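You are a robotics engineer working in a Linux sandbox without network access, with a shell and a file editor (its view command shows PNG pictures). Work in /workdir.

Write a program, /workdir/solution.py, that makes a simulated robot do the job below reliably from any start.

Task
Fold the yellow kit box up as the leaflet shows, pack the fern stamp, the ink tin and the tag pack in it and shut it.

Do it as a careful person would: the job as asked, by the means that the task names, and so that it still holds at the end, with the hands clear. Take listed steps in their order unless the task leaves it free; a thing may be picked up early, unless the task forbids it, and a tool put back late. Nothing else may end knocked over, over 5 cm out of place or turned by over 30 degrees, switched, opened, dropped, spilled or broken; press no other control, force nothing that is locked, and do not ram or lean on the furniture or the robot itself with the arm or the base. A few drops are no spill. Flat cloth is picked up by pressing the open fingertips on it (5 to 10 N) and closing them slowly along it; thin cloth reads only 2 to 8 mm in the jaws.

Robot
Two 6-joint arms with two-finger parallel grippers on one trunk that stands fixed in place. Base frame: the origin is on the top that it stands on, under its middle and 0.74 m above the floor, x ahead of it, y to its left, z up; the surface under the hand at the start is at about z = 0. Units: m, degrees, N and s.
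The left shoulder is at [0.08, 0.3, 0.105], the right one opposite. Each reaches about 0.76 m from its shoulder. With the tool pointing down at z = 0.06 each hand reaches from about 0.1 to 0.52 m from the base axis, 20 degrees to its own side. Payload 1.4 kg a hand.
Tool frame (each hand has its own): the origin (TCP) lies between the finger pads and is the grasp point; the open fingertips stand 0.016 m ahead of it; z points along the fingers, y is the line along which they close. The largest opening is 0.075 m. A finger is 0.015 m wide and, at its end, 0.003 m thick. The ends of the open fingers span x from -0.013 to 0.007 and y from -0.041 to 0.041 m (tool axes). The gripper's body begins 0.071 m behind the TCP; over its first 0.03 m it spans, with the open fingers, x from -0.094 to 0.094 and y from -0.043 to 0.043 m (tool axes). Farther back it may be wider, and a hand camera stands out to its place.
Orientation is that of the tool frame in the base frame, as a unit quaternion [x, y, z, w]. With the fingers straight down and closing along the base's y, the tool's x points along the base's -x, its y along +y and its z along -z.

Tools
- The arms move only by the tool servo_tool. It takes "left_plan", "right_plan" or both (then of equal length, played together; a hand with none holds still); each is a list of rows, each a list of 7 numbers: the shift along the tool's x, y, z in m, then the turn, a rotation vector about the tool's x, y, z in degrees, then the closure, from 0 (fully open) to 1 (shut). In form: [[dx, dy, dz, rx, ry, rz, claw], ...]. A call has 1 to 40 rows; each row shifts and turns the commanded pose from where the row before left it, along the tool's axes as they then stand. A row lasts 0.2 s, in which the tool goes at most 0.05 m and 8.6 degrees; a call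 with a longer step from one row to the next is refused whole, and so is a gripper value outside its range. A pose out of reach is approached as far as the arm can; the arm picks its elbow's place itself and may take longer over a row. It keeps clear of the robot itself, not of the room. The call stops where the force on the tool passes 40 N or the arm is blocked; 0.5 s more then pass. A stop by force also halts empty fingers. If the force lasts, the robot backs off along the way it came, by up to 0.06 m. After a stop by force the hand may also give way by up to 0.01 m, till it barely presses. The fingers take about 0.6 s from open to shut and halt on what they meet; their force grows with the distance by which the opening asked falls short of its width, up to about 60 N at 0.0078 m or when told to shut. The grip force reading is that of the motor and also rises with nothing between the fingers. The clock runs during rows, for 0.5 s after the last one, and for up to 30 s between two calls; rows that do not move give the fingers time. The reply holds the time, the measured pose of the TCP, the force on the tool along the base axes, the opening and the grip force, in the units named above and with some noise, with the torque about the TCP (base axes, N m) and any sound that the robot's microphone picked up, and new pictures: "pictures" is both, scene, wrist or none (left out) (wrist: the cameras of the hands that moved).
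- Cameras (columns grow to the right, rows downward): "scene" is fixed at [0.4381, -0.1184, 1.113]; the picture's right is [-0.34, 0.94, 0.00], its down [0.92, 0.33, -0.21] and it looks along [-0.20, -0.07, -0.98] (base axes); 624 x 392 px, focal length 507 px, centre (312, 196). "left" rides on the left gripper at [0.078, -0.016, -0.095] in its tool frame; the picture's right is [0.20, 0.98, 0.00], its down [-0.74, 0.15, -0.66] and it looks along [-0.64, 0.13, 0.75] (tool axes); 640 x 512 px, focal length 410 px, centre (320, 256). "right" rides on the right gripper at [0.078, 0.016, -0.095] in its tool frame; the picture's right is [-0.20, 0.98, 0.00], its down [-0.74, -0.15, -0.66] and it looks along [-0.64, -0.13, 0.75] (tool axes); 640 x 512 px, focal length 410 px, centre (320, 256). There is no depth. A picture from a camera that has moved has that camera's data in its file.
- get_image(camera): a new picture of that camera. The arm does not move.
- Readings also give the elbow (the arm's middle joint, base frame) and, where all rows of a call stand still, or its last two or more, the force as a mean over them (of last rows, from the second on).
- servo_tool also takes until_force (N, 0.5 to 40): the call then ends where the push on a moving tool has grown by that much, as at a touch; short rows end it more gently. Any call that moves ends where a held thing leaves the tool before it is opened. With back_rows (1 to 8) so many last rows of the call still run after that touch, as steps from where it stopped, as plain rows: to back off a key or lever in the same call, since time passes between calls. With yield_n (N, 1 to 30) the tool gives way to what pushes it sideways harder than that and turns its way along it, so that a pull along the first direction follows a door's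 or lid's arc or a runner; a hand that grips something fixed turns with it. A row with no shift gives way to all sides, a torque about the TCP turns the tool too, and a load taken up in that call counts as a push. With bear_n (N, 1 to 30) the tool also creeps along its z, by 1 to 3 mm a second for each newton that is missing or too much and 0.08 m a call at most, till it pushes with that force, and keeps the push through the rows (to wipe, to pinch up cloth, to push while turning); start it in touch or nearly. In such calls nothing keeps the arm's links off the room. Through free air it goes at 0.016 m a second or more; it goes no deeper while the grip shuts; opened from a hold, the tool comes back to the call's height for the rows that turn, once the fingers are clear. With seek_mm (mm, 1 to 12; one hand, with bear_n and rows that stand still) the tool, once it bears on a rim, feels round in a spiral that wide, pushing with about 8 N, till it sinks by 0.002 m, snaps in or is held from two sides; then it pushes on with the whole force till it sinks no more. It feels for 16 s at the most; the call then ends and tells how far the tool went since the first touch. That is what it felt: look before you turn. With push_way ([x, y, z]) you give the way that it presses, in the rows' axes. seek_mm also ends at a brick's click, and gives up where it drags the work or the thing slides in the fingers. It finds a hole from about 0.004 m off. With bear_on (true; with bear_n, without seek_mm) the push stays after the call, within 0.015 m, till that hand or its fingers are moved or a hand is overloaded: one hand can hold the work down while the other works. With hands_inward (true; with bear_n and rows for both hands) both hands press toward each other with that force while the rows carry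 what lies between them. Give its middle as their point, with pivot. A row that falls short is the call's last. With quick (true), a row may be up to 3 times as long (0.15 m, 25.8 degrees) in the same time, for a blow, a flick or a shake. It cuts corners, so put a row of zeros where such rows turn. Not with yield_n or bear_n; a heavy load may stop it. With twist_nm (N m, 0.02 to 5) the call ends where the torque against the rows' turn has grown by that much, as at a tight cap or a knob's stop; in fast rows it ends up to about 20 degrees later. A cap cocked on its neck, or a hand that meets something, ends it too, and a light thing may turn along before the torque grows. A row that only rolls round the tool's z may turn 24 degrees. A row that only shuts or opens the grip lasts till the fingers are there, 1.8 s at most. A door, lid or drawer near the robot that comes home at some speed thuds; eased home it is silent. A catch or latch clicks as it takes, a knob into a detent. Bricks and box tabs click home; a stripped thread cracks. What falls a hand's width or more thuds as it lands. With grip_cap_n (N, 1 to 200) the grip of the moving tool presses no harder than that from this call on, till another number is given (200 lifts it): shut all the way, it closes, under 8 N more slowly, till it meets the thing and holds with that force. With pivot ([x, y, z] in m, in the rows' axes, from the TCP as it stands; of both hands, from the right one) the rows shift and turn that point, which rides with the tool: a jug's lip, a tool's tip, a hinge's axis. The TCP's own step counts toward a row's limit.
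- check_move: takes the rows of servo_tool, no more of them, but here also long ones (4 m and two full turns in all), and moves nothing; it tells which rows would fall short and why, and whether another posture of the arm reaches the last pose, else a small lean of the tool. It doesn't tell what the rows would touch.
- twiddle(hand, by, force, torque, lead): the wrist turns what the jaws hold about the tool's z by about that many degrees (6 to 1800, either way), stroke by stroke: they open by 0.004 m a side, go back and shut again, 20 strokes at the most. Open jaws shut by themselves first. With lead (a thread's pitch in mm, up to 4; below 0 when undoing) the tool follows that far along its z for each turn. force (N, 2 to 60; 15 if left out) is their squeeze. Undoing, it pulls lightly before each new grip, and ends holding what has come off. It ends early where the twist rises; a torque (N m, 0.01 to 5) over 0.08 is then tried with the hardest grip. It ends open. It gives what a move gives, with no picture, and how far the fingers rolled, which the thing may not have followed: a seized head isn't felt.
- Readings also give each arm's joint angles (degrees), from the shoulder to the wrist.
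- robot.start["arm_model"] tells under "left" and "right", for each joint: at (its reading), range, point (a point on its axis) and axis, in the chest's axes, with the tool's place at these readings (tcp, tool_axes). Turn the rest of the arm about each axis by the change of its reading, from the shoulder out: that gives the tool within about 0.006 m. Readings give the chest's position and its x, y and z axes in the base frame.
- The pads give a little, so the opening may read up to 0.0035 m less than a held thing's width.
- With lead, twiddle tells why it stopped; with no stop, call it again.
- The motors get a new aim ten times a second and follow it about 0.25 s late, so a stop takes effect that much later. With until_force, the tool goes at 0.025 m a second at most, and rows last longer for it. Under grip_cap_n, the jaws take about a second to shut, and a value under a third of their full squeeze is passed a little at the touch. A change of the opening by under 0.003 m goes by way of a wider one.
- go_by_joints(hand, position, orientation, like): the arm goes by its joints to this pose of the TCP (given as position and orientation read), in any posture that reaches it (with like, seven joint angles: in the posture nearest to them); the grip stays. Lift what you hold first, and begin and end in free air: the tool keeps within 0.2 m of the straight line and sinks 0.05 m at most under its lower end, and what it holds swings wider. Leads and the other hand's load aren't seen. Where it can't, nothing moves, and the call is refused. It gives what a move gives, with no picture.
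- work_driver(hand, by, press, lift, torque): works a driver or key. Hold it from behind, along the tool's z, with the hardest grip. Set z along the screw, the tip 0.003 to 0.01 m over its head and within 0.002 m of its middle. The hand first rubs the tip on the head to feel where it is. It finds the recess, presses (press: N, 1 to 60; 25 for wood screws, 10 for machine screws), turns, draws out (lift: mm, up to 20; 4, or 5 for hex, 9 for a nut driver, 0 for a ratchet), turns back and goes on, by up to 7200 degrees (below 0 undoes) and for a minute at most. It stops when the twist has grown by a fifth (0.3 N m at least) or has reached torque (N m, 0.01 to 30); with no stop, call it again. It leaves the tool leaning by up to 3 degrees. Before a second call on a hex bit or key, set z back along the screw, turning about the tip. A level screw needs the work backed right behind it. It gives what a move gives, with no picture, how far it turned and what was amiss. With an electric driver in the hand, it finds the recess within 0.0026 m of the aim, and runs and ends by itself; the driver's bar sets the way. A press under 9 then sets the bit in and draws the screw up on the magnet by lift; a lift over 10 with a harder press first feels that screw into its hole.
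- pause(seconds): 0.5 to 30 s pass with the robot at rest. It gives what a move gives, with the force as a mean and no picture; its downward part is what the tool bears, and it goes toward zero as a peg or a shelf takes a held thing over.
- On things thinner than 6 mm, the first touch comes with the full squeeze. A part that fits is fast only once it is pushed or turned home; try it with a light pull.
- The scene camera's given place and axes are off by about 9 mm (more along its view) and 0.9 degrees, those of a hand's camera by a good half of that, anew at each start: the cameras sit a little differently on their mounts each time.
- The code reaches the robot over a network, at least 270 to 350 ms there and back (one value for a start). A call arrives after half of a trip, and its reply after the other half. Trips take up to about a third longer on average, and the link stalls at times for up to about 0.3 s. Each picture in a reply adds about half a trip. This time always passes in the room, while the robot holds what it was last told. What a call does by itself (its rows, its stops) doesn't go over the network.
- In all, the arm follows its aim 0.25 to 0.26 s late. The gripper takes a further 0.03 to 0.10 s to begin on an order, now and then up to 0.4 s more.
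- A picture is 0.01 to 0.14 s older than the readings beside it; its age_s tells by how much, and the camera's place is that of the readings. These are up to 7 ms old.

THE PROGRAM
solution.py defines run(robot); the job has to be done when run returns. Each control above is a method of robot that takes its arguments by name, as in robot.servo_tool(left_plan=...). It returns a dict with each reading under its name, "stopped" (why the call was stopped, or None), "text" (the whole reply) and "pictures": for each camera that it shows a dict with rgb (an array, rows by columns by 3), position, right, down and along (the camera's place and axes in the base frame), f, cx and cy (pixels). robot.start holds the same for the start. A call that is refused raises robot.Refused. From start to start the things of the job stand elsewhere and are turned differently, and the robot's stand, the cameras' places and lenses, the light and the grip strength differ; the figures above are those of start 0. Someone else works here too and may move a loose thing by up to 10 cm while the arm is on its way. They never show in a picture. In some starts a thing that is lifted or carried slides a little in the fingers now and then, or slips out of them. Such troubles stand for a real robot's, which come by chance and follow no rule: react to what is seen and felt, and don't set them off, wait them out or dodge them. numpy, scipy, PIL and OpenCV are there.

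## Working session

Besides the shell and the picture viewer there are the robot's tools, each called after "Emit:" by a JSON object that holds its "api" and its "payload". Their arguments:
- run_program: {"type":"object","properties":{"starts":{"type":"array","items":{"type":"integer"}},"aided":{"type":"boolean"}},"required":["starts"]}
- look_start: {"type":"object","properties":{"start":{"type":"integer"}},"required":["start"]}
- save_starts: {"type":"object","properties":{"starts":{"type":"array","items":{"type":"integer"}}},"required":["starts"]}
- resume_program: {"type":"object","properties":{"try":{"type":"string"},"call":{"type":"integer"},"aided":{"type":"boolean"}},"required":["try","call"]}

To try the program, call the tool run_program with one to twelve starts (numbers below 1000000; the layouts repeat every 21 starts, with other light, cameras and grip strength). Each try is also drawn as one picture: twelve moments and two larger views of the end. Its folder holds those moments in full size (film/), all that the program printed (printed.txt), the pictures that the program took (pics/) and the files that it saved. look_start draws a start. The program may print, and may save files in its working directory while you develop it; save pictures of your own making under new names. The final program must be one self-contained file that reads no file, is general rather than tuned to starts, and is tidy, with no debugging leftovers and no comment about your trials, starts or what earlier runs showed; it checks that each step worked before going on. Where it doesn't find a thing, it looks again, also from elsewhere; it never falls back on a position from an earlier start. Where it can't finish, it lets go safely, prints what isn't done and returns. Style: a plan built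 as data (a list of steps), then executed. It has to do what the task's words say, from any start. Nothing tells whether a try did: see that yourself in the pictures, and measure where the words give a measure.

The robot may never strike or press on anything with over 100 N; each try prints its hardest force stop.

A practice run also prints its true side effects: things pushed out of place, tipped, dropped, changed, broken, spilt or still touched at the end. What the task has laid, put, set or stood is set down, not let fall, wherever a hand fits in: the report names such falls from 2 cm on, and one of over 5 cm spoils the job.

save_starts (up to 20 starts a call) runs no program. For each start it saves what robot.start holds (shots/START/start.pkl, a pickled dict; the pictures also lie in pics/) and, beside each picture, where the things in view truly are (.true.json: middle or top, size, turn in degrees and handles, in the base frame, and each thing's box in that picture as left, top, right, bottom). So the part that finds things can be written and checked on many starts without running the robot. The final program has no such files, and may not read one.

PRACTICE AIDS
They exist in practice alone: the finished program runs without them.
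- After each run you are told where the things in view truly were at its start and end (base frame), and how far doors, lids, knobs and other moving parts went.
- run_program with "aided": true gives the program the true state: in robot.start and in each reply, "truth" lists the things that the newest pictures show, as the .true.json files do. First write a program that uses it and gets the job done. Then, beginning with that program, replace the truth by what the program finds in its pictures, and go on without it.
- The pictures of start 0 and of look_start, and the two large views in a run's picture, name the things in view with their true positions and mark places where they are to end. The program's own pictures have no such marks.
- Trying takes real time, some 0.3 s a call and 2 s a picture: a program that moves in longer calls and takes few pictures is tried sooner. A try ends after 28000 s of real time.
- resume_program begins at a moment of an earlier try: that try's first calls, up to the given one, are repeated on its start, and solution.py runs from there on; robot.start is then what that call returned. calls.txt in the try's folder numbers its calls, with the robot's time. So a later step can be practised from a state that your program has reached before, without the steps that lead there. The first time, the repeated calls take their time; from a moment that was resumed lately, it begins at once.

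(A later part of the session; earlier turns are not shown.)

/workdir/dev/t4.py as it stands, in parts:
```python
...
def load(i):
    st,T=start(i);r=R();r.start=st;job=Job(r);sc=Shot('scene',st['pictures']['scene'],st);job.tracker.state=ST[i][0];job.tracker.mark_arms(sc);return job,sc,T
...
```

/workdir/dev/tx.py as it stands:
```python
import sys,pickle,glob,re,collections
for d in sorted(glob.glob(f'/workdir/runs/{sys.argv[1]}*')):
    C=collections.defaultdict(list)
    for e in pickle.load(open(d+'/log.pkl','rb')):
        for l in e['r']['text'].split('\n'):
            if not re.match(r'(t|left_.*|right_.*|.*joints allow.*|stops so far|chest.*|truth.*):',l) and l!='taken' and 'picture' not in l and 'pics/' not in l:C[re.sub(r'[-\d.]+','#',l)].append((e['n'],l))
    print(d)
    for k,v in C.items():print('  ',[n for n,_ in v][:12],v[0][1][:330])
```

```bash
cd /workdir; cat src/e_fold.py src/z_plan.py
```

```text
# ---------------------------------------------------------------- folding

RUB = 7                                     # the thrust with which an edge is rubbed up
LIFTS = [(9, -5), (16, -10), (34, -8)]      # swing of the panel and slant of the hand


class Hinge(NamedTuple):
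    """A panel that lies flat on the table, and the closed hand that is to fold it up."""
    job: Job
    hand: str
    crease: np.ndarray
    out: np.ndarray         # from the crease to the panel's free edge
    depth: float
    camera_side: np.ndarray

    def at(self, swing, gap=2, slant=0, below=0, push=0, thrust=0):
        """An aim by the free edge as it stands at that swing; push acts across the panel, thrust along it."""
        along, normal = cos(swing) * self.out + sin(swing) * Z, cos(swing) * Z - sin(swing) * self.out
        return self.job.aim(self.crease + (self.depth + gap) * along - below * Z, lean(self.out, slant),
                            self.camera_side, force=push * normal - thrust * along)

    def approach(self):
        arms = self.job.arms
        arms.swing({self.hand: self.at(0, 10, below=-70)})
        self.job.glance(self.hand)
        arms.move({self.hand: self.at(0, 10, below=-10)})
        arms.settle([self.hand], 2.5)

    def rub_up(self, swing, slant):
        """Set the fingertips on the table against the cut edge and take it up with them; tells if it held."""
        arms, hand = self.job.arms, self.hand
        meet = [self.at(0, 8, -2, 1, -2), self.at(0, 1, -2, 2, -3, RUB), self.at(0, 1, -2, 2, -2, RUB),
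                self.at(0, 1, -2, 1, 0, RUB)]
        arms.move({hand: meet + [self.at(swing * share, 1, slant * share, 0, swing * share / 15, RUB)
                                 for share in (.25, .5, .75, 1)]}, step=9)
        arms.wait(2)
        held = (arms.aim[hand].point - arms.actual(hand)) @ self.job.axes @ self.out < 18
        arms.move({hand: [self.at(swing, 3, slant, -8 * (not held)), self.at(swing / 2, 12, -2, -6)]}, step=14)
        return held

    def lift_edge(self):
        """Each lift leaves the edge a little higher, and so gives the next one more hold."""
        level = 0
        for _ in range(10):
            level = level + 1 if self.rub_up(*LIFTS[level]) else max(0, level - 1)
            if level == len(LIFTS):
                return
        raise Failure("the edge slips off the fingers")

    def fold(self, start, angle, push):
        """Take the raised edge up, push the panel over, and hold it there to set."""
        def on_way(swing, push):
            over = np.interp(swing, (55, 95), (0, 1))
            return self.at(swing, 2 - 16 * over, np.interp(swing, (10, 70), (8, 28)),
                           10 * (1 - over) + 4 * over * cos(swing), push, 3 * (1 - over))

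        arms, hand = self.job.arms, self.hand
        self.approach()
        if start < 12:
            self.lift_edge()
            start = 12
        arms.move({hand: [on_way(start, 0).but(self.job.axes @ self.out * 16, force=ZERO)] + [
            on_way(a, 1 + (push - 1) * (a / angle) ** 2) for a in np.linspace(start, angle, 10)]}, step=9)
        arms.wait(5)
        arms.move({hand: [on_way(a, push * max(0, a - 90) / (angle - 90)) for a in np.linspace(angle, 85, 4)]
                   + [self.at(50, -6, 28), self.at(55, 45, 20)]}, step=14)


def hold_down(job, hand, spot, pointing, camera_side, opening, press=16):
    """Pin the base to the table; gives the way by which the hand is to leave."""
    def above(height, force=0):
        point = vec(*spot, CARD + min(height, 20)) - pointing * max(0, height - 20)
        return job.aim(point, pointing, camera_side, opening, force=-force * Z)

    job.arms.swing({hand: above(90)})
    job.glance(hand)
    job.arms.move({hand: above(12)})
    job.arms.settle([hand], 2.5)
    give = np.linalg.norm(forward(hand, above(0, press).joints(hand))[0] - above(0).tcp)
    job.arms.move({hand: [above(4), above(-2), above(0, press * min(1, MOST_GIVE / give))]})
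    return {hand: [above(0), above(20), above(90)]}


def hold_from_afar(job, hand):
    """Pin the base with a hand that leans toward its shoulder, clear of the other arm."""
    spot = vec(-34, 48, 0)
    home = job.axes.T @ (arm_base(hand) - job.point(spot)) * (1, 1, 0)
    slant = np.interp(np.linalg.norm(home), (300, 460), (15, 43))
    return hold_down(job, hand, spot[:2], lean(home - 200 * X * (slant < 25), slant), rot_z(-20) @ home, 0, 22)


def hold_from_side(job, hand):
    out = SIGN[hand] * X
    return hold_down(job, hand, 55 * out[:2], lean(out, 20), out, 60, 20)


def fold_side(job, attempt, side, hold):
    helper, name, out = OTHER[side], side + " side", SIGN[side] * X
    hinge = Hinge(job, side, SIDE_X * out, out, SIDE_DEPTH, -Y)
    job.arms.swing({side: hinge.at(0, 15, below=-75)})
    away = hold(job, helper)
    hinge.fold(job.folds[name], 137, 7 + attempt / 2)
    job.arms.move(away)
    job.stand_back([helper])
    job.inspect({name: 78}, [sweep(name, range(0, 100, 4))])


def fold_ear(job, side, end, angle):
    """Lead an ear round with the inner finger, then squeeze it against its side wall to set."""
    arms, sign = job.arms, SIGN[side]
    wall = rot_y(sign * (90 - job.folds[side + " side"]))

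    def on_arc(swing, height=29, push=0, opening=None):
        normal = vec(-sign * cos(swing), -end * sin(swing), 0)
        point = vec(-sign * 33 * sin(swing), end * (EAR_Y + 33 * cos(swing)), height) \
            - normal * np.interp(swing, (0, 60, 110, 150), (6, 11, 11, 6))
        opening = opening or np.interp(swing, (0, 50, 105), (26, 62, 2 - sign * point[0]))
        return job.aim(wall @ point + sign * SIDE_X * X, wall @ lean(-Y, 12 + 3 * end), -Y, opening, -sign * X,
                       push * wall @ normal)

    arms.swing({side: on_arc(-15, 85)})
    job.glance(side)
    arms.move({side: on_arc(-15)}, grip_cap_n=30)
    arms.settle([side])
    arms.move({side: [on_arc(a, push=np.interp(a, (0, 80, 130), (0, 1, 0))) for a in np.linspace(0, angle, 11)]},
              step=12)
    arms.wait(4)
    arms.move({side: [on_arc(125, opening=55), on_arc(100, opening=65), on_arc(80, opening=OPEN),
                      on_arc(80, 75, opening=OPEN)]}, step=18)


def fold_ears(job, attempt, side):
    ears = {f"{side} {name} ear": end for name, end in (("front", -1), ("back", 1))
            if job.folds[f"{side} {name} ear"] < EAR_SET}
    away = hold_from_side(job, OTHER[side])
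    for name, end in ears.items():
        fold_ear(job, side, end, 164 + 3 * end + 3 * attempt)
        job.tracker.expect_folds({name: 85})
    job.stand_back([side])
    job.arms.move(away)
    job.inspect({**dict.fromkeys(ears, 88), side + " side": job.folds[side + " side"]},
                [sweep(name, range(0, 120, 4)) for name in ears])


def at_front(job, y, z, back=30, opening=0, push=(0, 0), finger=Y, squeeze=False):
    """An aim for the right hand in the middle plane of the box, its jaws closing along the box's y."""
    return job.aim((5, y, z), rot_x(back) @ lean(X, 20), X, opening, finger, vec(0, *push), squeeze)


def hold_for_front(job):
    return hold_down(job, "left", (-35, 32), rot_x(-14) @ lean(-X, 28), -X, 0, 18)


def inspect_front(job, wall, roll):
    job.inspect({"front wall": wall, "inner wall": roll},
                [[{"front wall": a, "inner wall": b} for a in range(0, 91, 10) for b in range(0, 91, 10)]])


def raise_front_wall(job, attempt):
    """Lift the front strip by its edge, then push the wall itself upright."""
    arms, hand = job.arms, "right"
    away = hold_for_front(job)
    hinge = Hinge(job, hand, TOP_Y * Y, -Y, TOP_Y - INNER_Y + INNER_DEPTH, X)
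    hinge.approach()
    hinge.lift_edge()
    arms.move({hand: at_front(job, -190, 9, 12)})
    arms.settle([hand])
    arc = [at_front(job, FRONT_Y + 3 - radius * cos(a), radius * sin(a) - 10, min(30, 10 + a / 3),
                    push=(push * sin(a) + max(0, 2 - a / 25), push * cos(a)))
           for a, radius, push in ((10, 97, 0), (20, 94, .3), (35, 91, .5), (50, 90, 1), (65, 90, 1.3),
                                   (80, 89, 1.5), (92, 88, 1.6), (99, 86, 1.6))]
    arms.move({hand: [at_front(job, y, -1, 12, push=(2, -1)) for y in (-184, -177)] + arc}, step=10)
    arms.wait(2)
    arms.move({hand: [at_front(job, -110, 72), at_front(job, -140, 50, 24), at_front(job, -135, 22, 24),
                      at_front(job, -112, 22, push=(1, 0)), at_front(job, -98, 30, 25, push=(2, 1)),
                      at_front(job, -78, 37, 20, push=(4, 0))]}, step=10)
    arms.wait(3)
    arms.move({hand: [at_front(job, -105, 32, 25), at_front(job, -135, 45, 25), at_front(job, -140, 145, 12)]})
    job.stand_back([hand])
    arms.move(away)
    inspect_front(job, 50, 19)


def roll_over(job, attempt):
    """Push the inner wall over the ears with the far finger, and pinch it home."""
    arms, hand = job.arms, "right"

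    def astride(height, opening, back=0, squeeze=False):
        return at_front(job, -78, height, back, opening, (0, -3), -Y, squeeze)

    away = hold_for_front(job)
    arms.swing({hand: at_front(job, -135, 145, 12, 60)})
    job.glance(hand)
    arms.move({hand: at_front(job, -135, 68, 25, 60)}, grip_cap_n=25)
    arms.settle([hand])
    arms.move({hand: [at_front(job, -85, 68, 25, 60, (1.5, 0)), at_front(job, -55, 68, 25, 60, (2, -1)),
                      at_front(job, -40, 57, 25, 56, (1.5, -2)), astride(37, 43, 20), astride(34, 38)]}, step=8)
    arms.heard = ""
    arms.move({hand: [astride(27, 31), astride(20, 22), astride(15, 15)]}, step=4)
    arms.move({hand: [astride(12, 9.5, squeeze=True)] * 4}, step=8)
    arms.wait(3)
    arms.move({hand: [at_front(job, -58, 12, 0, 31)] * 3 + [at_front(job, -58, 100, 0, 31)]})
    job.stand_back([hand])
    arms.move(away)
    inspect_front(job, 90, 90)


# ---------------------------------------------------------------- the plan

EAR_SET = 80


class Step(NamedTuple):
    name: str
    action: object          # action(job, attempt, *arguments)
    done: object            # done(job)
    arguments: tuple = ()
    tries: int = 3


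def folded(angle, *names):
    return lambda job: all(job.folds[name] >= angle for name in names)


def placing(name, goal, room):
    return Step(name, place_box, lambda job: lies_at(job, goal, room), (goal, room))


def folding_ears(side):
    return Step(f"fold the {side} ears in", fold_ears, folded(EAR_SET, side + " front ear", side + " back ear"), (side,))


PLAN = [
    Step("find the flat box", find_blank, lambda job: job.obstacles is not None),
    Step("fold the right side up", fold_side, folded(70, "right side"), ("right", hold_from_afar), 4),
    placing("turn the box to face the robot", WORK, 235),
    Step("fold the left side up", fold_side, folded(70, "left side"), ("left", hold_from_side), 4),
    folding_ears("left"),
    placing("make room for the right hand", WORK, 0),
    folding_ears("right"),
    Step("fold the front wall up", raise_front_wall, folded(42, "front wall")),
    Step("roll the front wall over", roll_over, folded(80, "front wall", "inner wall"), tries=1),
]


def carry_out(job, step):
    for attempt in range(step.tries):
        if step.done(job):
            return True
        try:
            step.action(job, attempt, *step.arguments)
        except (Failure, job.robot.Refused) as failure:
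            print(f"{step.name}: {failure}")
            job.let_go()
            job.inspect()
    return step.done(job)


def run(robot):
    job = Job(robot)
    for number, step in enumerate(PLAN):
        if not carry_out(job, step):
            print("Not done:", "; ".join(step.name for step in PLAN[number:]))
            return
```

```bash
cd /workdir; cat src/a_head.py src/b_model.py
```

```text
"""Fold the kit box, pack the three goods into it and shut it.

Lengths are in mm, angles in degrees and forces in N.  The box frame lies in the
middle of the box's base, with x toward its right side, y toward the lid and z up.
"""
from contextlib import suppress
from typing import NamedTuple

import cv2
import numpy as np
from scipy.spatial.transform import Rotation

X, Y, Z = np.eye(3)
ZERO = np.zeros(3)
HANDS = ("left", "right")
SIDE = {"left": 1, "right": -1}
OTHER = {"left": "right", "right": "left"}


class Failure(Exception):
    """A step cannot be carried out."""


# ---------------------------------------------------------------- geometry

def sin(angle):
    return np.sin(np.radians(angle))


def cos(angle):
    return np.cos(np.radians(angle))


def atan2(y, x):
    return np.degrees(np.arctan2(y, x))


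def wrap(angle, period=360):
    return (angle + period / 2) % period - period / 2


def vec(*values):
    return np.array(values, float)


def unit(v):
    return np.asarray(v, float) / np.linalg.norm(v)


def rot_x(angle):
    c, s = cos(angle), sin(angle)
    return np.array([[1, 0, 0], [0, c, -s], [0, s, c]])


def rot_y(angle):
    c, s = cos(angle), sin(angle)
    return np.array([[c, 0, s], [0, 1, 0], [-s, 0, c]])


def rot_z(angle):
    c, s = cos(angle), sin(angle)
    return np.array([[c, -s, 0], [s, c, 0], [0, 0, 1]])


def turn(rotvec):
    return Rotation.from_rotvec(np.radians(rotvec)).as_matrix()


def rotvec_of(matrix):
    return np.degrees(Rotation.from_matrix(matrix).as_rotvec())


def frame(z, x):
    """Axes with the given z and with x as near to the given one as can be."""
    z = unit(z)
    x = unit(np.asarray(x, float) - z * (z @ x))
    return np.column_stack([x, np.cross(z, x), z])


def orthonormal(matrix):
    u, _, v = np.linalg.svd(matrix)
    return u @ v


# ---------------------------------------------------------------- the arms

JOINT_RANGE = np.array([[-148, 173], [-88, 118], [2, 175], [-88, 88], [2, 178], [-118, 118]], float)
JOINT_STIFFNESS = vec(63, 85, 80, 11, 11, 10) * 1000    # N mm / rad
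JOINT_FRICTION = vec(.17, .48, .38, .17, .26, .26)      # how far a joint trails its command
UPPER_ARM, FOREARM, WRIST = vec(0, 0, 264), vec(245, 0, 60), vec(74, 0, 0)
WRIST_TO_TCP = vec(44, 0, 166.3)                        # tool axes
MOST_GIVE = 125                                         # an arm this far behind its command is not yet blocked
FINGERTIP = 16
OPEN = 75


def arm_base(hand):
    return vec(60, 300 * SIDE[hand], 105)


def arm_links(hand, q):
    """Shoulder, elbow, both wrist points and TCP, and the tool's axes."""
    side = SIDE[hand]
    axes = rot_z(-side * q[0])
    points = [arm_base(hand) + 20 * axes[:, 0]]
    for pitch, link in ((q[1], UPPER_ARM), (q[2] - 90, FOREARM), (q[3], WRIST)):
        axes = axes @ rot_y(pitch)
        points.append(points[-1] + axes @ link)
    axes = axes @ rot_z(side * (q[4] - 90)) @ rot_x(-side * q[5]) @ rot_y(90)
    return points + [points[-1] + axes @ WRIST_TO_TCP], axes


def forward(hand, q):
    points, axes = arm_links(hand, q)
    return points[-1], axes


def inverse(hand, tcp, axes):
    """Joint angles for a pose, and their margin to the limits (below 0: out of reach)."""
    side = SIDE[hand]
    wrist = tcp - axes @ WRIST_TO_TCP - arm_base(hand)
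    azimuth = atan2(wrist[1], wrist[0])
    local = rot_z(-azimuth) @ axes @ rot_y(-90)
    pitch = atan2(-local[2, 0], local[0, 0])
    yaw = np.degrees(np.arcsin(np.clip(local[1, 0], -1, 1)))
    rest = rot_z(-yaw) @ rot_y(-pitch) @ local
    out = np.hypot(*wrist[:2]) - 20 - WRIST[0] * cos(pitch)
    up = wrist[2] + WRIST[0] * sin(pitch)
    a, b = UPPER_ARM[2], np.linalg.norm(FOREARM)
    stretch = (out * out + up * up - a * a - b * b) / (2 * a * b)
    bend = np.degrees(np.arccos(np.clip(stretch, -1, 1)))
    shoulder = atan2(out, up) - atan2(b * sin(bend), a + b * cos(bend))
    elbow = bend + atan2(FOREARM[2], FOREARM[0])
    q = vec(-side * azimuth, shoulder, elbow, pitch - shoulder - elbow + 90,
            90 + side * yaw, -side * atan2(rest[2, 1], rest[1, 1]))
    return q, min((q - JOINT_RANGE[:, 0]).min(), (JOINT_RANGE[:, 1] - q).min(), (.97 - stretch) * 100)


def jacobian(hand, q, offset):
    """Shift of a point of the tool per radian of each joint."""
    def place(angles):
        tcp, axes = forward(hand, angles)
        return tcp + axes @ offset
    here = place(q)
    return np.column_stack([(place(q + .01 * d) - here) / np.radians(.01) for d in np.eye(6)])


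def read_pose(reply, hand):
    return (np.array(reply[hand + "_position"]) * 1000,
            Rotation.from_quat(reply[hand + "_orientation"]).as_matrix())


def read_joints(reply, hand):
    return inverse(hand, *read_pose(reply, hand))[0]


class Aim(NamedTuple):
    """Where a hand is meant to be and how hard it is meant to push."""
    point: np.ndarray           # a fingertip, or the middle between the two
    axes: np.ndarray
    opening: float = 0
    finger: float = 0           # the fingertip at point: 1 or -1 along the tool's y
    force: np.ndarray = ZERO
    squeeze: bool = False       # the jaws are told to shut, whatever their opening

    @property
    def offset(self):
        return vec(0, self.finger * self.opening / 2, FINGERTIP)

    @property
    def tcp(self):
        return self.point - self.axes @ self.offset

    def but(self, shift=ZERO, **changes):
        return self._replace(point=self.point + shift, **changes)

    def joints(self, hand):
        """The joint angles to ask for, so that the soft arm gives the force at the point."""
        aim = self
        hinge = unit(np.cross(Z, arm_base(hand) - self.point))
        for _ in range(10):     # where the wrist falls short, the hand leans toward its shoulder
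            q, margin = inverse(hand, aim.tcp, aim.axes)
            if margin > 2:
                break
            aim = aim.but(axes=turn(hinge * min(6, 2.5 - margin)) @ aim.axes)
        else:
            raise Failure(f"the {hand} hand cannot reach {self.point.round()}")
        if self.force.any():
            q = q + np.degrees(jacobian(hand, q, self.offset).T @ self.force / JOINT_STIFFNESS)
        return q

    def toward(self, goal, share):
        start = self.tcp + self.axes @ self._replace(finger=goal.finger).offset
        return goal._replace(
            point=start + (goal.point - start) * share,
            axes=self.axes @ turn(rotvec_of(self.axes.T @ goal.axes) * share),
            opening=self.opening + (goal.opening - self.opening) * share,
            force=self.force + (goal.force - self.force) * share)


class Arms:
    """Moves the hands, making up for joint offsets, sag and friction."""

    def __init__(self, robot):
        self.robot = robot
        self.reply = robot.start
        self.offsets = {hand: np.zeros(6) for hand in HANDS}    # true minus read angles
        self.jaws = {hand: OPEN for hand in HANDS}
        self.command, self.aim, self.joints, self.sag, self.heading = {}, {}, {}, {}, {}
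        self.heard = ""
        for hand in HANDS:
            self.rest(hand)

    def true_joints(self, hand):
        return read_joints(self.reply, hand) + self.offsets[hand]

    def opening(self, hand):
        return self.reply[hand + "_width"] * 1000

    def force(self, hand):
        return np.array(self.reply[hand + "_contact_force"])

    def actual(self, hand):
        """Where the point that was last aimed has got to."""
        tcp, axes = forward(hand, self.true_joints(hand))
        return tcp + axes @ self.aim[hand].offset

    def rest(self, hand):
        """Take the pose that the hand has as its aim."""
        self.command[hand] = read_pose(self.reply, hand)
        self.joints[hand] = self.true_joints(hand)
        self.sag[hand] = self.heading[hand] = np.zeros(6)
        tcp, axes = forward(hand, self.joints[hand])
        self.aim[hand] = Aim(tcp + FINGERTIP * axes[:, 2], axes, self.jaws[hand])

    def move(self, paths, step=25, **options):
        """Lead the hands along straight lines through their aims, in step with each other."""
        paths = {hand: [path] if isinstance(path, Aim) else path for hand, path in paths.items()}
        rows = {hand: [] for hand in paths}
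        last = {hand: self.aim[hand] for hand in paths}
        for i in range(max(map(len, paths.values()))):
            goals = {hand: path[min(i, len(path) - 1)] for hand, path in paths.items()}
            count = max(max(self._row_count(hand, last[hand].joints(hand), goal.joints(hand), step),
                            int(abs(goal.opening - last[hand].opening) * 2 / step))
                        for hand, goal in goals.items())
            for hand, goal in goals.items():
                for k in range(1, count + 1):
                    aim = last[hand].toward(goal, k / count)
                    rows[hand].append((aim.joints(hand), 0 if aim.squeeze else aim.opening))
            last = goals
        self._play(rows, last, options)

    def swing(self, goals):
        """Take the hands through free air to their aims by turning the joints evenly."""
        ends = {hand: goal.joints(hand) for hand, goal in goals.items()}
        count = 1
        while True:
            ways = {hand: np.linspace(self.joints[hand], end, count + 1) for hand, end in ends.items()}
            if all(self._row_count(hand, a, b, 35) == 1
                   for hand, way in ways.items() for a, b in zip(way, way[1:])):
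                break
            count += 1 + count // 6
        self._play({hand: [(q, 0 if goal.squeeze else goal.opening) for q in ways[hand][1:]]
                    for hand, goal in goals.items()}, goals, {})

    def settle(self, hands, within=1.5):
        """In free air, work off what the hands lack to their aims."""
        for _ in range(3):
            off = [h for h in hands if np.linalg.norm(self.actual(h) - self.aim[h].point) > within]
            if not off:
                return
            for hand in off:
                asked = inverse(hand, *self.command[hand])[0] - JOINT_FRICTION * self.heading[hand]
                self.sag[hand] = np.clip(asked - read_joints(self.reply, hand), -2.5, 2.5)
            self.move({hand: self.aim[hand] for hand in off})

    def wait(self, seconds):
        self._receive(self.robot.pause(seconds=seconds))

    @staticmethod
    def _row_count(hand, start, end, step):
        (p, a), (q, b) = forward(hand, start), forward(hand, end)
        return int(max(np.linalg.norm(q - p) / step, np.linalg.norm(rotvec_of(a.T @ b)) / min(7, step / 2))) + 1

    def _row(self, hand, q, jaws):
        self.heading[hand] = np.clip(self.heading[hand] + (q - self.joints[hand]) / .25, -1, 1)
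        self.joints[hand] = q
        q = q - self.offsets[hand] + self.sag[hand] + JOINT_FRICTION * self.heading[hand]
        goal, goal_axes = forward(hand, np.clip(q, JOINT_RANGE[:, 0] + .5, JOINT_RANGE[:, 1] - .5))
        tcp, axes = self.command[hand]
        shift, twist = axes.T @ (goal - tcp), rotvec_of(axes.T @ goal_axes)
        scale = 1 / max(1, np.linalg.norm(shift) / 49, np.linalg.norm(twist) / 8.5)
        self.command[hand] = tcp + axes @ shift * scale, axes @ turn(twist * scale)
        if abs(jaws - self.jaws[hand]) > 3.2 or jaws in (0, OPEN):   # smaller changes open the jaws first
            self.jaws[hand] = jaws
        return [*(shift * scale / 1000).tolist(), *(twist * scale).tolist(),
                float(np.clip(1 - self.jaws[hand] / OPEN, 0, 1))]

    def _play(self, rows, goals, options):
        self.aim.update(goals)
        for first in range(0, max(map(len, rows.values())), 40):
            plans = {hand + "_plan": [self._row(hand, *row) for row in way[first:first + 40]]
                     for hand, way in rows.items()}
            self._receive(self.robot.servo_tool(**plans, **options))
            if self.reply["stopped"] or "out of reach" in self.reply["text"]:
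                raise Failure(f"a move fell short: {self.reply['stopped'] or 'out of reach'}")

    def _receive(self, reply):
        self.reply = reply
        self.heard += reply["text"]


# ---------------------------------------------------------------- shapes

CARD = 2.8
SIDE_X, SIDE_DEPTH = 86.8, 47.9
EAR_Y = 73.4
FRONT_Y, TOP_Y, INNER_Y, INNER_DEPTH = -76.9, -124.7, -131.4, 46.1
BACK_Y, LID_Y, FLAP_Y, FLAP_DEPTH = 76, 124.6, 267.7, 39
WING_X, WING_DEPTH = 81.7, 40
SLOTS = [[(a, -73), (a, -67.5), (b, -67.5), (b, -73)] for a, b in ((29, 66), (-66, -29))]
SIGN = {"left": -1, "right": 1}     # along the box's x


class Panel(NamedTuple):
    parent: str
    crease: tuple       # a point of its crease in the flat blank
    axis: tuple         # it folds up about this
    outline: list


def blank_panels():
    def mirrored(*half):
        return list(half) + [(-x, y) for x, y in reversed(half)]

    panels = {
        "base": Panel("", (0, 0), (1, 0), mirrored((SIDE_X, FRONT_Y), (SIDE_X, BACK_Y))),
        "front wall": Panel("base", (0, FRONT_Y), (-1, 0), mirrored((88, TOP_Y), (88, FRONT_Y))),
        "wall top": Panel("front wall", (0, TOP_Y), (-1, 0), mirrored((83.5, INNER_Y), (83.5, TOP_Y))),
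        "inner wall": Panel("wall top", (0, INNER_Y), (-1, 0), mirrored(
            (30, -177.5), (32, -180.5), (63, -180.5), (65, -177.5), (80, -177.5), (83.5, INNER_Y))),
        "back wall": Panel("base", (0, BACK_Y), (1, 0), mirrored((SIDE_X, BACK_Y), (SIDE_X, LID_Y))),
        "lid": Panel("back wall", (0, LID_Y), (1, 0), mirrored((WING_X, LID_Y), (WING_X, FLAP_Y))),
        "flap": Panel("lid", (0, FLAP_Y), (1, 0), mirrored((78, FLAP_Y), (65, FLAP_Y + FLAP_DEPTH)))}
    for name, sign in SIGN.items():
        def placed(*outline):
            return [(sign * x, y) for x, y in outline][::sign]

        panels[name + " side"] = Panel("base", (sign * SIDE_X, 0), (0, -sign), placed(
            (SIDE_X, -EAR_Y), (134.7, -EAR_Y), (134.7, EAR_Y), (SIDE_X, EAR_Y)))
        panels[name + " front ear"] = Panel(name + " side", (0, -EAR_Y), (-1, 0), placed(
            (89.5, -132.7), (122, -132.7), (132.7, -113), (132.7, -EAR_Y), (89.5, -EAR_Y)))
        panels[name + " back ear"] = Panel(name + " side", (0, EAR_Y), (1, 0), placed(
            (89.5, EAR_Y), (132.7, EAR_Y), (132.7, 110), (122, 128.2), (89.5, 128.2)))
        panels[name + " wing"] = Panel("lid", (sign * WING_X, 0), (0, -sign), placed(
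            (WING_X, 130.5), (93, 134.3), (104.4, 145.6), (114.3, 159.8), (121.7, 176), (121.7, 246),
            (WING_X, 261.5)))
    return panels


PANELS = blank_panels()
FOLDS = [name for name in PANELS if name not in ("base", "wall top")]   # the wall top goes with the inner wall


def panel_frames(folds):
    """For each panel, the turn and shift that take it from the flat blank to its place."""
    frames = {"base": (np.eye(3), vec(0, 0, 1.6))}
    for name, panel in PANELS.items():
        if panel.parent:
            angle = folds["inner wall" if name == "wall top" else name]
            fold = rot_x(panel.axis[0] * angle) if panel.axis[0] else rot_y(panel.axis[1] * angle)
            crease = vec(*panel.crease, 0)
            axes, shift = frames[panel.parent]
            frames[name] = axes @ fold, shift + axes @ (crease - fold @ crease)
    return frames


def panel_corners(folds):
    return [np.pad(PANELS[name].outline, ((0, 0), (0, 1))) @ axes.T + shift
            for name, (axes, shift) in panel_frames(folds).items()]


def rim_samples(name, spacing=3.5):
    """Rows of point, direction, outward direction and 'is a crease' along a panel's rim."""
    others = [np.array(panel.outline, "f4") for other, panel in PANELS.items() if other != name]
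    rows = []
    for ring in [PANELS[name].outline] + (SLOTS if name == "base" else []):
        for start, end in zip(np.array(ring, float), np.roll(ring, -1, 0)):
            length = np.linalg.norm(end - start)
            along = (end - start) / length
            out = vec(along[1], -along[0])
            count = int((length - 2) / spacing)
            for share in (np.arange(count) + .5) / max(count, 1):
                point = start + along * (1 + (length - 2) * share)
                crease = any(cv2.pointPolygonTest(o, tuple(point + .5 * out), False) > 0 for o in others)
                rows.append([*point, 0, *along, 0, *out, 0, crease])
    return np.array(rows)


def hull_planes(outline):
    hull = cv2.convexHull(np.array(outline, "f4"))[:, 0].astype(float)
    normals = np.array([unit((y, -x)) for x, y in np.roll(hull, -1, 0) - hull])
    return normals, (normals * hull).sum(1)


RIMS = {name: rim_samples(name) for name in PANELS}
HULLS = {name: hull_planes(panel.outline) for name, panel in PANELS.items()}

# Sections of a finger: tool z, least and greatest tool x, thickness.
FINGER_SECTIONS = [(16, -5.6, 6, 2.5), (8, -12.5, 6.5, 4), (-11, -29, 6.5, 7.5), (-24, -41, 6.5, 13),
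                   (-34, -58, 7, 17.5), (-42, -90, 7, 22), (-60, -94, 7, 26)]
# The outline of a finger as its own camera sees it, from the pad.
FINGER_OUTLINE = np.array([(6.3, 18.5, -38), (6, 7.5, -11), (6, 2.9, 14.7), (5.7, 2.2, 16),
                           (5.7, .1, 16), (-5.5, .1, 16), (-22.2, .2, -4), (-40.4, 1.6, -24)])


def block(xs, ys, zs):
    return np.array([(x, y, z) for x in xs for y in ys for z in zs], float)


def rod(start, end, radius):
    axes = frame(end - start, (.1, 1, .01))
    ring = np.array([axes @ (cos(a), sin(a), 0) for a in range(0, 360, 45)]) * radius
    return np.vstack([ring + start - axes[:, 2] * radius, ring + end + axes[:, 2] * radius])


def arm_shapes(hand, q, opening, whole=True):
    """Convex pieces of the gripper, and with whole of the rest of the arm too."""
    (shoulder, elbow, wrist, knuckle, tcp), axes = arm_links(hand, q)
    pieces = [block((-88, 0), (-48, 48), (-85, -60))]
    for sign in (1, -1):
        rings = [block((low, high), (sign * opening / 2, sign * (opening / 2 + thick)), (z,))
                 for z, low, high, thick in FINGER_SECTIONS]
        pieces += [np.vstack(pair) for pair in zip(rings, rings[1:])]
    if whole:
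        camera_y = -16 * SIDE[hand]
        pieces += [block((-20, 98), (camera_y - 15, camera_y + 15), (-119, -92)),
                   rod(vec(-44, 0, -115), vec(-44, 0, -170), 32)]
    pieces = [piece @ axes.T + tcp for piece in pieces]
    if whole:
        pieces += [rod(shoulder, elbow, 45), rod(elbow, wrist, 55), rod(wrist, knuckle, 48)]
    return pieces
```

```bash
cd /workdir; python dev/tx.py 042_start12 | tail -8 | cut -c1-600; cat dev/b.py; cat dev/devrun.py; cat dev/e10.py; cat t2 o
```

```text
/workdir/runs/042_start12
   [60] right hand out of reach, approached as far as the arm can: row 1 (row 1: the arm would meet the other arm; short by 0.005 m and 1.0 degrees)
# b.py [-r RUN CALL] [first [last]] | [-x exp.py]
import sys,pickle,glob
a=sys.argv[1:];src=''.join(open(f).read() for f in sorted(glob.glob('/workdir/src/*.py')))
if a[:1]!=['final']:
    src+=''.join(open('/workdir/dev/'+f).read() for f in('tap.py','devrun.py'))
    if a[:1]==['-r']:
        e=[e for e in pickle.load(open(glob.glob(f'/workdir/runs/{a[1]}*')[0]+'/log.pkl','rb')) if e['n']==int(a[2])][0];src+=f"RESUME=({e['n']},{e['keep']!r})\n";a=a[3:]
    src+=open('/workdir/dev/'+a[1]).read() if a[:1]==['-x'] else f"MAIN=steps(*{a!r})\n"
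open('/workdir/solution.py','w').write(src);compile(src,'s','exec')

import traceback,zlib
def _short(n):return {'flap':'LF','left wing':'LLW','right wing':'RLW'}.get(n) or ''.join(w[0] for w in n.split()).upper()
def _snap(job):
    cp=lambda o,*skip:{k:v for k,v in o.__dict__.items() if k not in skip}
    a=cp(job.arms,'robot','reply','heard');a['aim']={h:tuple(v) for h,v in a['aim'].items()};t=cp(job.tracker)
    for k in('mounts','given_mounts'):t[k]={h:tuple(v) for h,v in t[k].items()}
    return zlib.compress(pickle.dumps((cp(job,'robot','arms','tracker'),a,t,job.robot.T)))
def _restore(blob,robot):
    j,a,t,T=pickle.loads(zlib.decompress(blob));job=Job.__new__(Job);job.__dict__.update(j);job.robot=robot
    job.arms=Arms.__new__(Arms);job.arms.__dict__.update(a,robot=robot,heard='',aim={h:Aim(*v) for h,v in a['aim'].items()})
    job.tracker=Tracker.__new__(Tracker);job.tracker.__dict__.update(t,**{k:{h:Camera(*v) for h,v in t[k].items()} for k in('mounts','given_mounts')})
    if robot:robot.T={**T,**robot.T};robot.shown={k:np.atleast_1d(v) for k,v in robot.T.items()};job.arms.reply=robot.start if 'left_position' in robot.start else robot.pause(seconds=.5)
    return job
_final_run=run;_update=Tracker.update;_carry=carry_out
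def run(robot,resume=None,main=None,out='out.txt',quiet=False):
    resume=resume or globals().get('RESUME');main=main or globals().get('MAIN');so=sys.stdout
    if out:sys.stdout=open(out,'w')
    tap=Tap(robot,resume[0] if resume else 0);tap.quiet=quiet;job=_restore(resume[1],tap) if resume else Job(tap);tap.keep=lambda:_snap(job);fits=[]
    def update(s,shots,doubts=(),reach=50):
        f0=s.folds;sd=dict(zip(FOLDS,np.diag(s.cov)[s.ANGLES]**.5));fits.append(dict(n=tap.n,k=len(shots),keep=_snap(job),doubts=doubts,reach=reach))
        sh=_update(s,shots,doubts,reach);T=dict(tap.T);o=''
        if 'IW' in T and 'WT' in T:T['IW']=(T['IW']+T['WT'])/2
        e=wrap(s.pose-T['box'][[0,1,3]]) if 'box' in T else s.pose
        for n,v in s.folds.items():
            t=T.get(_short(n))
            if sd[n]>3 or (t is not None and abs(t-v)>4):o+=f" {_short(n)}~{v:.0f}"+(f"({t:.0f})" if t is not None and abs(t-v)>2 else '')
        if o or sh<.7 or ('box' in T and np.abs(e).max()>3) or ('box' not in T and len(shots)>2):print(f"   @{tap.n} see{len(shots)} {sh:.2f} {e[0]:.1f},{e[1]:.1f},{e[2]:.1f}{o}")
        return sh
    Tracker.update=update
    def carry(job,step):
        if tap.log:tap.log[-1]['keep']=_snap(job)
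        if 'HOOK' in globals():HOOK(job,step)
        print(f'== @{tap.n} {step.name}');return _carry(job,step._replace(tries=min(step.tries,globals().get('TRIES',2))))
    globals()['carry_out']=carry
    try:(main or steps())(job)
    except Exception:print(traceback.format_exc()[-700:])
    finally:
        if tap.log:tap.log[-1]['keep']=_snap(job)
        print(f'== @{tap.n} end t={job.arms.reply["t"]}')
        if out:pickle.dump(tap.log,open('log.pkl','wb'));pickle.dump(fits,open('fits.pkl','wb'));sys.stdout.close();sys.stdout=so
    return job
def steps(first='',last=None):
    def main(job):
        a=[first in s.name for s in PLAN].index(True)
        for s in PLAN[a:]:
            if not carry_out(job,s):print('NOT DONE',s.name);return False
            if last and last in s.name:break
        return True
    return main
def P(job,label,hand,*keys):
    T=job.robot.T;b=T['box'];B=rot_z(b[3]);O=vec(b[0],b[1],0);A=job.arms;f=lambda v,d=1:','.join(f'{a:.{d}f}' for a in v)
    print(f"#{job.robot.n} t{A.reply['t']:.0f} {label} act {f((A.actual(hand)-O)@B)} lag {f((A.aim[hand].point-A.actual(hand))@B,0)} z {f((forward(hand,A.true_joints(hand))[1][:,2]@B*57.3)[:2],0)} F {f(A.force(hand)@B,0)} w{A.opening(hand):.1f} g{A.reply[hand+'_grip_force']:.0f} box {f(b[[0,1,3]],0)}",*[f'{k}={T.get(k,0):.1f}' for k in keys])
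def MAIN(job):
    A=job.arms;h='right';p0=np.array(P0)
    for d,z,p in ((0,40,4),(0,60,8),(30,60,8),(60,60,8),(90,60,8),(90,100,8),(90,140,8),(90,14,0)):
        job.tracker.expect_pose(10,p0+vec(*(rot_z(p0[2])@(-d*Y))[:2],0))
        A.move({h:job.aim((SIDE_X,0,z),lean(Y,p),-Y)},step=8);P(job,f'{d,z,p}',h,'RS','LS','FW','BW','L','LFE')
        if z==60 and d==90:job.shoot('scene');job.shoot('right')
    A.move({h:[job.aim((SIDE_X+5,0,14),-Z,-Y,44)]*4},pictures='scene')
P0=[154.10530952935252, -115.17742132828087, -1.4135523041136542]
#!/bin/bash
# t2 STEPS start start: replica runs side by side, problems only
cd /workdir; st=$1; shift; for s in "$@"; do timeout 570 python3 dev/t.py "$st" $s > /tmp/o$s 2>&1 & done; wait
for s in "$@"; do grep -h "{\|end\|NOT\|:\|shirt\|board\|###\|!!" /tmp/o$s | cut -c1-150 | head -${N:-14}; done
#!/bin/bash
cd /workdir; d=$(ls -d runs/* | tail -1); echo $d; tail -n +${1:-1} $d/out.txt | cut -c1-230; grep -v '^$' $d/printed.txt | tail -5 | cut -c1-300
```

```bash
cd /workdir; cat dev/tap.py; python - <<'E'
import pickle,zlib,glob
e=[e for e in pickle.load(open('runs/038_start15/log.pkl','rb')) if e['n']==183][0]
j,a,t,T=pickle.loads(zlib.decompress(e['keep']))
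print({k:(v if k!='obstacles' else v.shape) for k,v in j.items()},T)
E
cat runs/038_start15/out.txt | cut -c1-150 | head -40; nproc
```

```text
import sys,pickle,inspect
class Tap:
    "logs every call"
    def __init__(s,robot,n=0):
        s.robot=robot;s.start=robot.start;s.Refused=robot.Refused;s.n=n;s.log=[];s.T={};s.shown={};s.quiet=False;s.lastc={};s.keep=None;s.truth(s.start)
    def truth(s,r):
        o=''
        for t in sorted(r.get('truth',[]),key=lambda t:t['name']):
            n=t['name']
            if 'now' in t and 'yellow' in n:k=''.join(w[0] for w in n.split()[3:]).upper();v=np.array([t['now']]);s.T[k]=t['now']
            elif n in('yellow kit box','fern stamp','ink tin','tag pack','goods board','yellow t-shirt'):k=n.split()[-1];v=s.T[k]=np.array([*np.array(t['centre'])*1000,t.get('yaw',0),t.get('tilt',0)])
            else:continue
            if k not in s.shown:s.shown[k]=v if len(v)>1 else v*0
            if np.abs(s.shown[k]-v).max()>(1.4 if len(v)>1 or abs(v[0])>3 or k[-1]=='E' else .6):o+=f" {k}={','.join(f'{a:.0f}' for a in v.round()+0)}";s.shown[k]=v
        return o
    def __getattr__(s,name):
        if name.startswith('__') or name=='robot':raise AttributeError(name)
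        def call(**k):
            st=[f for f in inspect.stack(0)[1:] if f.function not in('_play','move','swing','wait','<module>','<listcomp>','shoot','<dictcomp>')];tag=st[0].function
            r=getattr(s.robot,name)(**k);s.n+=1;o=f"#{s.n} {tag} t{r.get('t',0):.0f}"
            for h in('left','right'):
                if h+'_plan' in k:o+=f" {h[0]}F{','.join(f'{a:.0f}' for a in np.round(r[h+'_contact_force'])+0)} w{r[h+'_width']*1000:.0f}"
            tr=s.truth(r);c={a:round(v) for a,v in r.get('contacts',{}).items() if any(p in a for p in('root','body','motor','rod','cam','wrist','fore','upper','mast','mount','shirt')) and a!='shirt-table'}
            c,s.lastc={a:v for a,v in c.items() if v>s.lastc.get(a,0)*1.5+1},c
            snd=[l for l in r.get('text','').split('\n') if any(w in l.lower() for w in('sound','click','thud','heard'))]
            if not s.quiet and (tr or c or snd or r.get('stopped')):print(o,tr,c or '',r.get('stopped') or '',*snd)
            s.log.append(dict(n=s.n,tag=tag,r=r,T=dict(s.T),line=o,keep=s.keep and s.keep()));return r
        return call
{'obstacles': (274, 427), 'room_to_left': np.int64(108)} {'stamp': array([ 382., -492.,   15.,   89.,    0.]), 'board': array([ 294., -490.,    3.,   89.,    0.]), 'tin': array([ 294., -490.,   15.,   89.,    0.]), 'pack': array([ 206., -488.,   15.,   89.,    0.]), 'box': array([ 320., -117.,    2.,  -91.,    0.]), 'IW': -0.0, 'LFE': 0.9, 'RLW': 0.1, 'WT': 0.0, 't-shirt': array([300., 184.,  32.,   0.,   0.]), 'BW': -0.7, 'FW': 0.8, 'LBE': 0.2, 'LS': 0.3, 'L': -0.0, 'RBE': 0.1, 'RS': 74.8, 'RFE': -0.0, 'LLW': 0.0, 'LF': 0.0}
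== @0 find the flat box
   @3 see1 0.96 -2.7,-10.6,-0.2
   @10 see3 0.94 -8.3,-2.0,0.2
   @19 see3 0.95 3.8,1.9,1.0
== @21 fold the right side up
#48 lift_edge t97 rF0,0,0 w50  box=239,-216,2,23,0  
   @69 see3 0.93 -0.4,1.9,0.7 RS~-1
#74 hold_down t160 lF-1,1,18 w0  box=239,-218,2,22,0  
#84 lift_edge t180 rF6,2,-2 w51  RS=24  
#86 lift_edge t185 rF-1,-1,0 w50  RS=8  
#88 fold t193 rF10,2,3 w0  box=223,-224,2,21,0 RS=19  
#90 fold t203 rF1,0,-1 w0  RS=13  
   @97 see3 0.94 -0.4,1.7,0.3 RS~11
#106 lift_edge t236 rF6,1,-1 w51  RS=42  
#108 lift_edge t241 rF0,-1,0 w50  RS=20  
#110 fold t249 rF8,2,3 w0  RS=82  
#112 fold t259 rF2,1,0 w0  box=223,-226,2,21,0 RS=46  
   @119 see3 0.96 0.3,1.3,0.2 RS~45
   @122 see1 0.82 -2.2,-3.3,0.5
#126 hold_down t287 lF-1,2,18 w0  box=224,-228,2,21,0  
#133 lift_edge t298 rF1,1,-2 w50  RS=72  
#135 lift_edge t303 rF-2,-1,-1 w50  RS=46  
#141 lift_edge t312 rF2,0,-3 w50  RS=72  
#143 lift_edge t317 rF-1,0,-1 w50  RS=46  
#150 lift_edge t328 rF2,1,-2 w50  RS=74  
#152 lift_edge t333 rF-2,1,0 w50  RS=46  
#157 lift_edge t342 rF2,1,-4 w50  RS=73  
#159 lift_edge t347 rF0,0,0 w50  RS=46  
#162 fold t357 rF6,2,2 w0  RS=128  
#164 fold t366 rF-1,-1,-1 w0  RS=75  
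   @171 see3 0.95 -0.5,1.4,-0.1 RS~75
== @171 turn the box to face the robot
#175 slide t389 rF1,1,0 w2  box=223,-230,2,21,0 RS=90  
#176 slide t398 rF2,0,1 w2  box=315,-160,3,-86,1  
#177 slide t400 rF-2,0,-1 w2  box=318,-121,3,-91,1  
#178 slide t404 rF0,-1,-1 w44  box=320,-117,2,-91,0 RS=75  
   @183 see3 0.92 -0.3,1.6,0.6 RS~75
== @183 fold the left side up
   @186 see1 0.90 0.4,4.2,1.1
   @190 see1 0.93 -4.7,0.1,0.3
2
```

```bash
cd /workdir; python dev/b.py -r 038_start15 183 "left side"
```

```text
(no output)
```

Emit:
{"api": "resume_program", "payload": {"try": "038_start15", "call": 183, "aided": true}}

```text
start 15: the program ran to its end; ended at 603 s after 92 calls; force stops 0; side effects: none; picture: runs/043_start15/film.png
truly, at the start (base frame, m): yellow kit box middle [0.24, -0.214, 0.002], turned 23.0 degrees; fern stamp middle [0.382, -0.492, 0.015], turned 89.0 degrees; yellow kit box inside top [0.239, -0.212, 0.003], turned 23.0 degrees; ink tin middle [0.294, -0.49, 0.015], turned 89.0 degrees; tag pack middle [0.206, -0.488, 0.015], turned 89.0 degrees; folded teal t-shirt middle [0.075, -0.675, 0.031], turned 91.0 degrees; orange t-shirt middle [0.325, -0.644, 0.032], its own corners (two of the hem, then the upper outer ends) [[0.293, -0.622, 0.001], [0.293, -0.642, 0.003], [0.341, -0.734, 0.001], [0.261, -0.582, 0.006]], the middle of its top edge [0.436, -0.61, 0.004], 21% lying open; folded teal t-shirt middle [0.065, -0.679, 0.01], turned 89.0 degrees; yellow t-shirt middle [0.3, 0.184, 0.032], its own corners (two of the hem, then the upper outer ends) [[0.332, 0.162, 0.001], [0.332, 0.182, 0.003], [0.284, 0.274, 0.001], [0.364, 0.122, 0.006]], the middle of its top edge [0.189, 0.15, 0.004], 21% lying open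; goods board middle [0.294, -0.49, 0.003], turned 89.0 degrees; baren knob middle [0.205, -0.83, 0.017], turned -90.0 degrees; yellow kit box left front ear middle [0.178, -0.351, 0.002], turned to -0.0 degrees (shut 90.0, open 0.0); yellow kit box inner wall middle [0.3, -0.357, 0.002], turned to 0.0 degrees (shut 90.0, open 0.0); baren cover middle [0.175, -0.935, 0.011], turned 90.0 degrees; yellow kit box wall top middle [0.29, -0.332, 0.002], turned to -0.0 degrees (shut 90.0, open 0.0); yellow kit box right lid wing middle [0.255, 0.009, 0.002], turned to 0.0 degrees (shut 90.0, open 0.0)
truly, at the end (base frame, m): yellow kit box middle [0.319, -0.122, 0.002], turned -91.0 degrees; fern stamp middle [0.382, -0.492, 0.015], turned 89.0 degrees; yellow kit box inside top [0.321, -0.122, 0.003], turned -91.0 degrees; ink tin middle [0.294, -0.49, 0.015], turned 89.0 degrees; tag pack middle [0.206, -0.488, 0.015], turned 89.0 degrees; yellow kit box right front ear middle [0.216, -0.213, 0.025], turned to -0.0 degrees (shut 90.0, open 0.0); yellow t-shirt middle [0.3, 0.184, 0.032], its own corners (two of the hem, then the upper outer ends) [[0.332, 0.162, 0.001], [0.332, 0.182, 0.003], [0.284, 0.274, 0.001], [0.364, 0.122, 0.006]], the middle of its top edge [0.189, 0.15, 0.004], 21% lying open; yellow kit box right side middle [0.318, -0.215, 0.025], turned to 74.6 degrees (shut 90.0, open 0.0); yellow kit box left front ear middle [0.218, -0.029, 0.025], turned to 4.0 degrees (shut 90.0, open 0.0); yellow kit box left side middle [0.321, -0.028, 0.025], turned to 72.6 degrees (shut 90.0, open 0.0); yellow kit box front wall middle [0.219, -0.12, 0.002], turned to 0.2 degrees (shut 90.0, open 0.0); yellow kit box wall top middle [0.191, -0.12, 0.002], turned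 to -0.3 degrees (shut 90.0, open 0.0); yellow kit box inner wall middle [0.164, -0.12, 0.002], turned to 0.6 degrees (shut 90.0, open 0.0); yellow kit box left back ear middle [0.392, -0.055, 0.032], turned to 93.5 degrees (shut 90.0, open 0.0); yellow kit box right back ear middle [0.418, -0.216, 0.025], turned to 0.1 degrees (shut 90.0, open 0.0); goods board middle [0.294, -0.49, 0.003], turned 89.0 degrees
truly, parts that move: yellow kit box left front ear turns from 90 (shut) to 0 (open) degrees: -0 at the start, -0.1 to 4 on the way, 4 at the end; yellow kit box inner wall turns from 90 (shut) to 0 (open) degrees: 0 at the start, 0 to 0.6 on the way, 0.6 at the end; yellow kit box wall top turns from 90 (shut) to 0 (open) degrees: -0 at the start, -0.4 to -0 on the way, -0.3 at the end; yellow kit box right lid wing turns from 90 (shut) to 0 (open) degrees: 0 at the start, 0 to 0.2 on the way, 0.2 at the end; yellow kit box back wall turns from 90 (shut) to 0 (open) degrees: -0 at the start, -1.2 to 0.2 on the way, 0 at the end; yellow kit box right side turns from 90 (shut) to 0 (open) degrees: 0 at the start, 0 to 128.8 on the way, 74.6 at the end; yellow kit box left side turns from 90 (shut) to 0 (open) degrees: 0 at the start, 0 to 133.4 on the way, 72.6 at the end; yellow kit box right back ear turns from 90 (shut) to 0 (open) degrees: 0 at the start, 0 to 0.1 on the way, 0.1 at the end
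```

```bash
cd /workdir; ./o
```

```text
runs/043_start15
== @183 fold the left side up
   @186 see1 0.89 0.6,3.7,1.1
#188 hold_down t417 rF1,1,21 w60  BW=0  
   @190 see1 0.93 -5.2,1.0,0.4
#194 rub_up t426 lF0,8,-2 w0  LS=6  
#196 rub_up t431 lF2,-2,0 w0  LS=0  
#197 rub_up t434 lF-2,9,-3 w0  LS=11  
#199 rub_up t439 lF1,-1,0 w0  LS=0  
#200 rub_up t443 lF-1,0,0 w0  LS=3  
#203 rub_up t452 lF-1,8,0 w0  LS=15  
#205 rub_up t457 lF2,-2,0 w0  LS=4  
#206 rub_up t461 lF-1,9,-3 w0  box=320,-119,2,-91,0 LS=28  
#208 rub_up t466 lF1,-1,1 w0  LS=11  
#209 fold t472 lF1,4,2 w0  FW=0 LS=133  
#211 fold t481 lF0,0,0 w0  LS=78  
   @218 see3 0.91 0.1,-0.4,0.6 LS~77
== @218 fold the left ears in
#229 fold_ear t510 lF-1,1,0 w18  LFE=3 LS=102  
#231 fold_ear t518 lF-1,0,0 w75  LFE=1 LS=78  
   @233 see1 0.88 -1.1,2.7,0.3 LFE~85(1)
#238 fold_ear t530 lF3,0,0 w18  LBE=8 LS=94  
#239 fold_ear t534  LS=92  
#240 fold_ear t537 lF-1,1,-1 w75  box=320,-121,2,-91,0 LS=78  
   @247 see3 0.91 0.2,0.2,0.5 LS~77 LFE~1 LBE~8
   @249 see1 0.94 0.0,3.9,0.8
#258 fold_ear t567 lF0,0,1 w18  LFE=4 LS=98  
#259 fold_ear t572  LS=96  
#260 fold_ear t574 lF1,0,-1 w74  LS=78  
   @262 see1 0.88 -0.7,1.3,1.0 LFE~85(4)
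#266 fold_ear t584 lF2,-2,1 w14  LBE=161  
#268 fold_ear t592 lF0,0,-1 w75  LBE=94 LS=73  
   @275 see3 0.90 0.5,0.4,0.9 LS~72 LFE~4 LBE~94
NOT DONE fold the left ears in
== @275 end t=600.8
```

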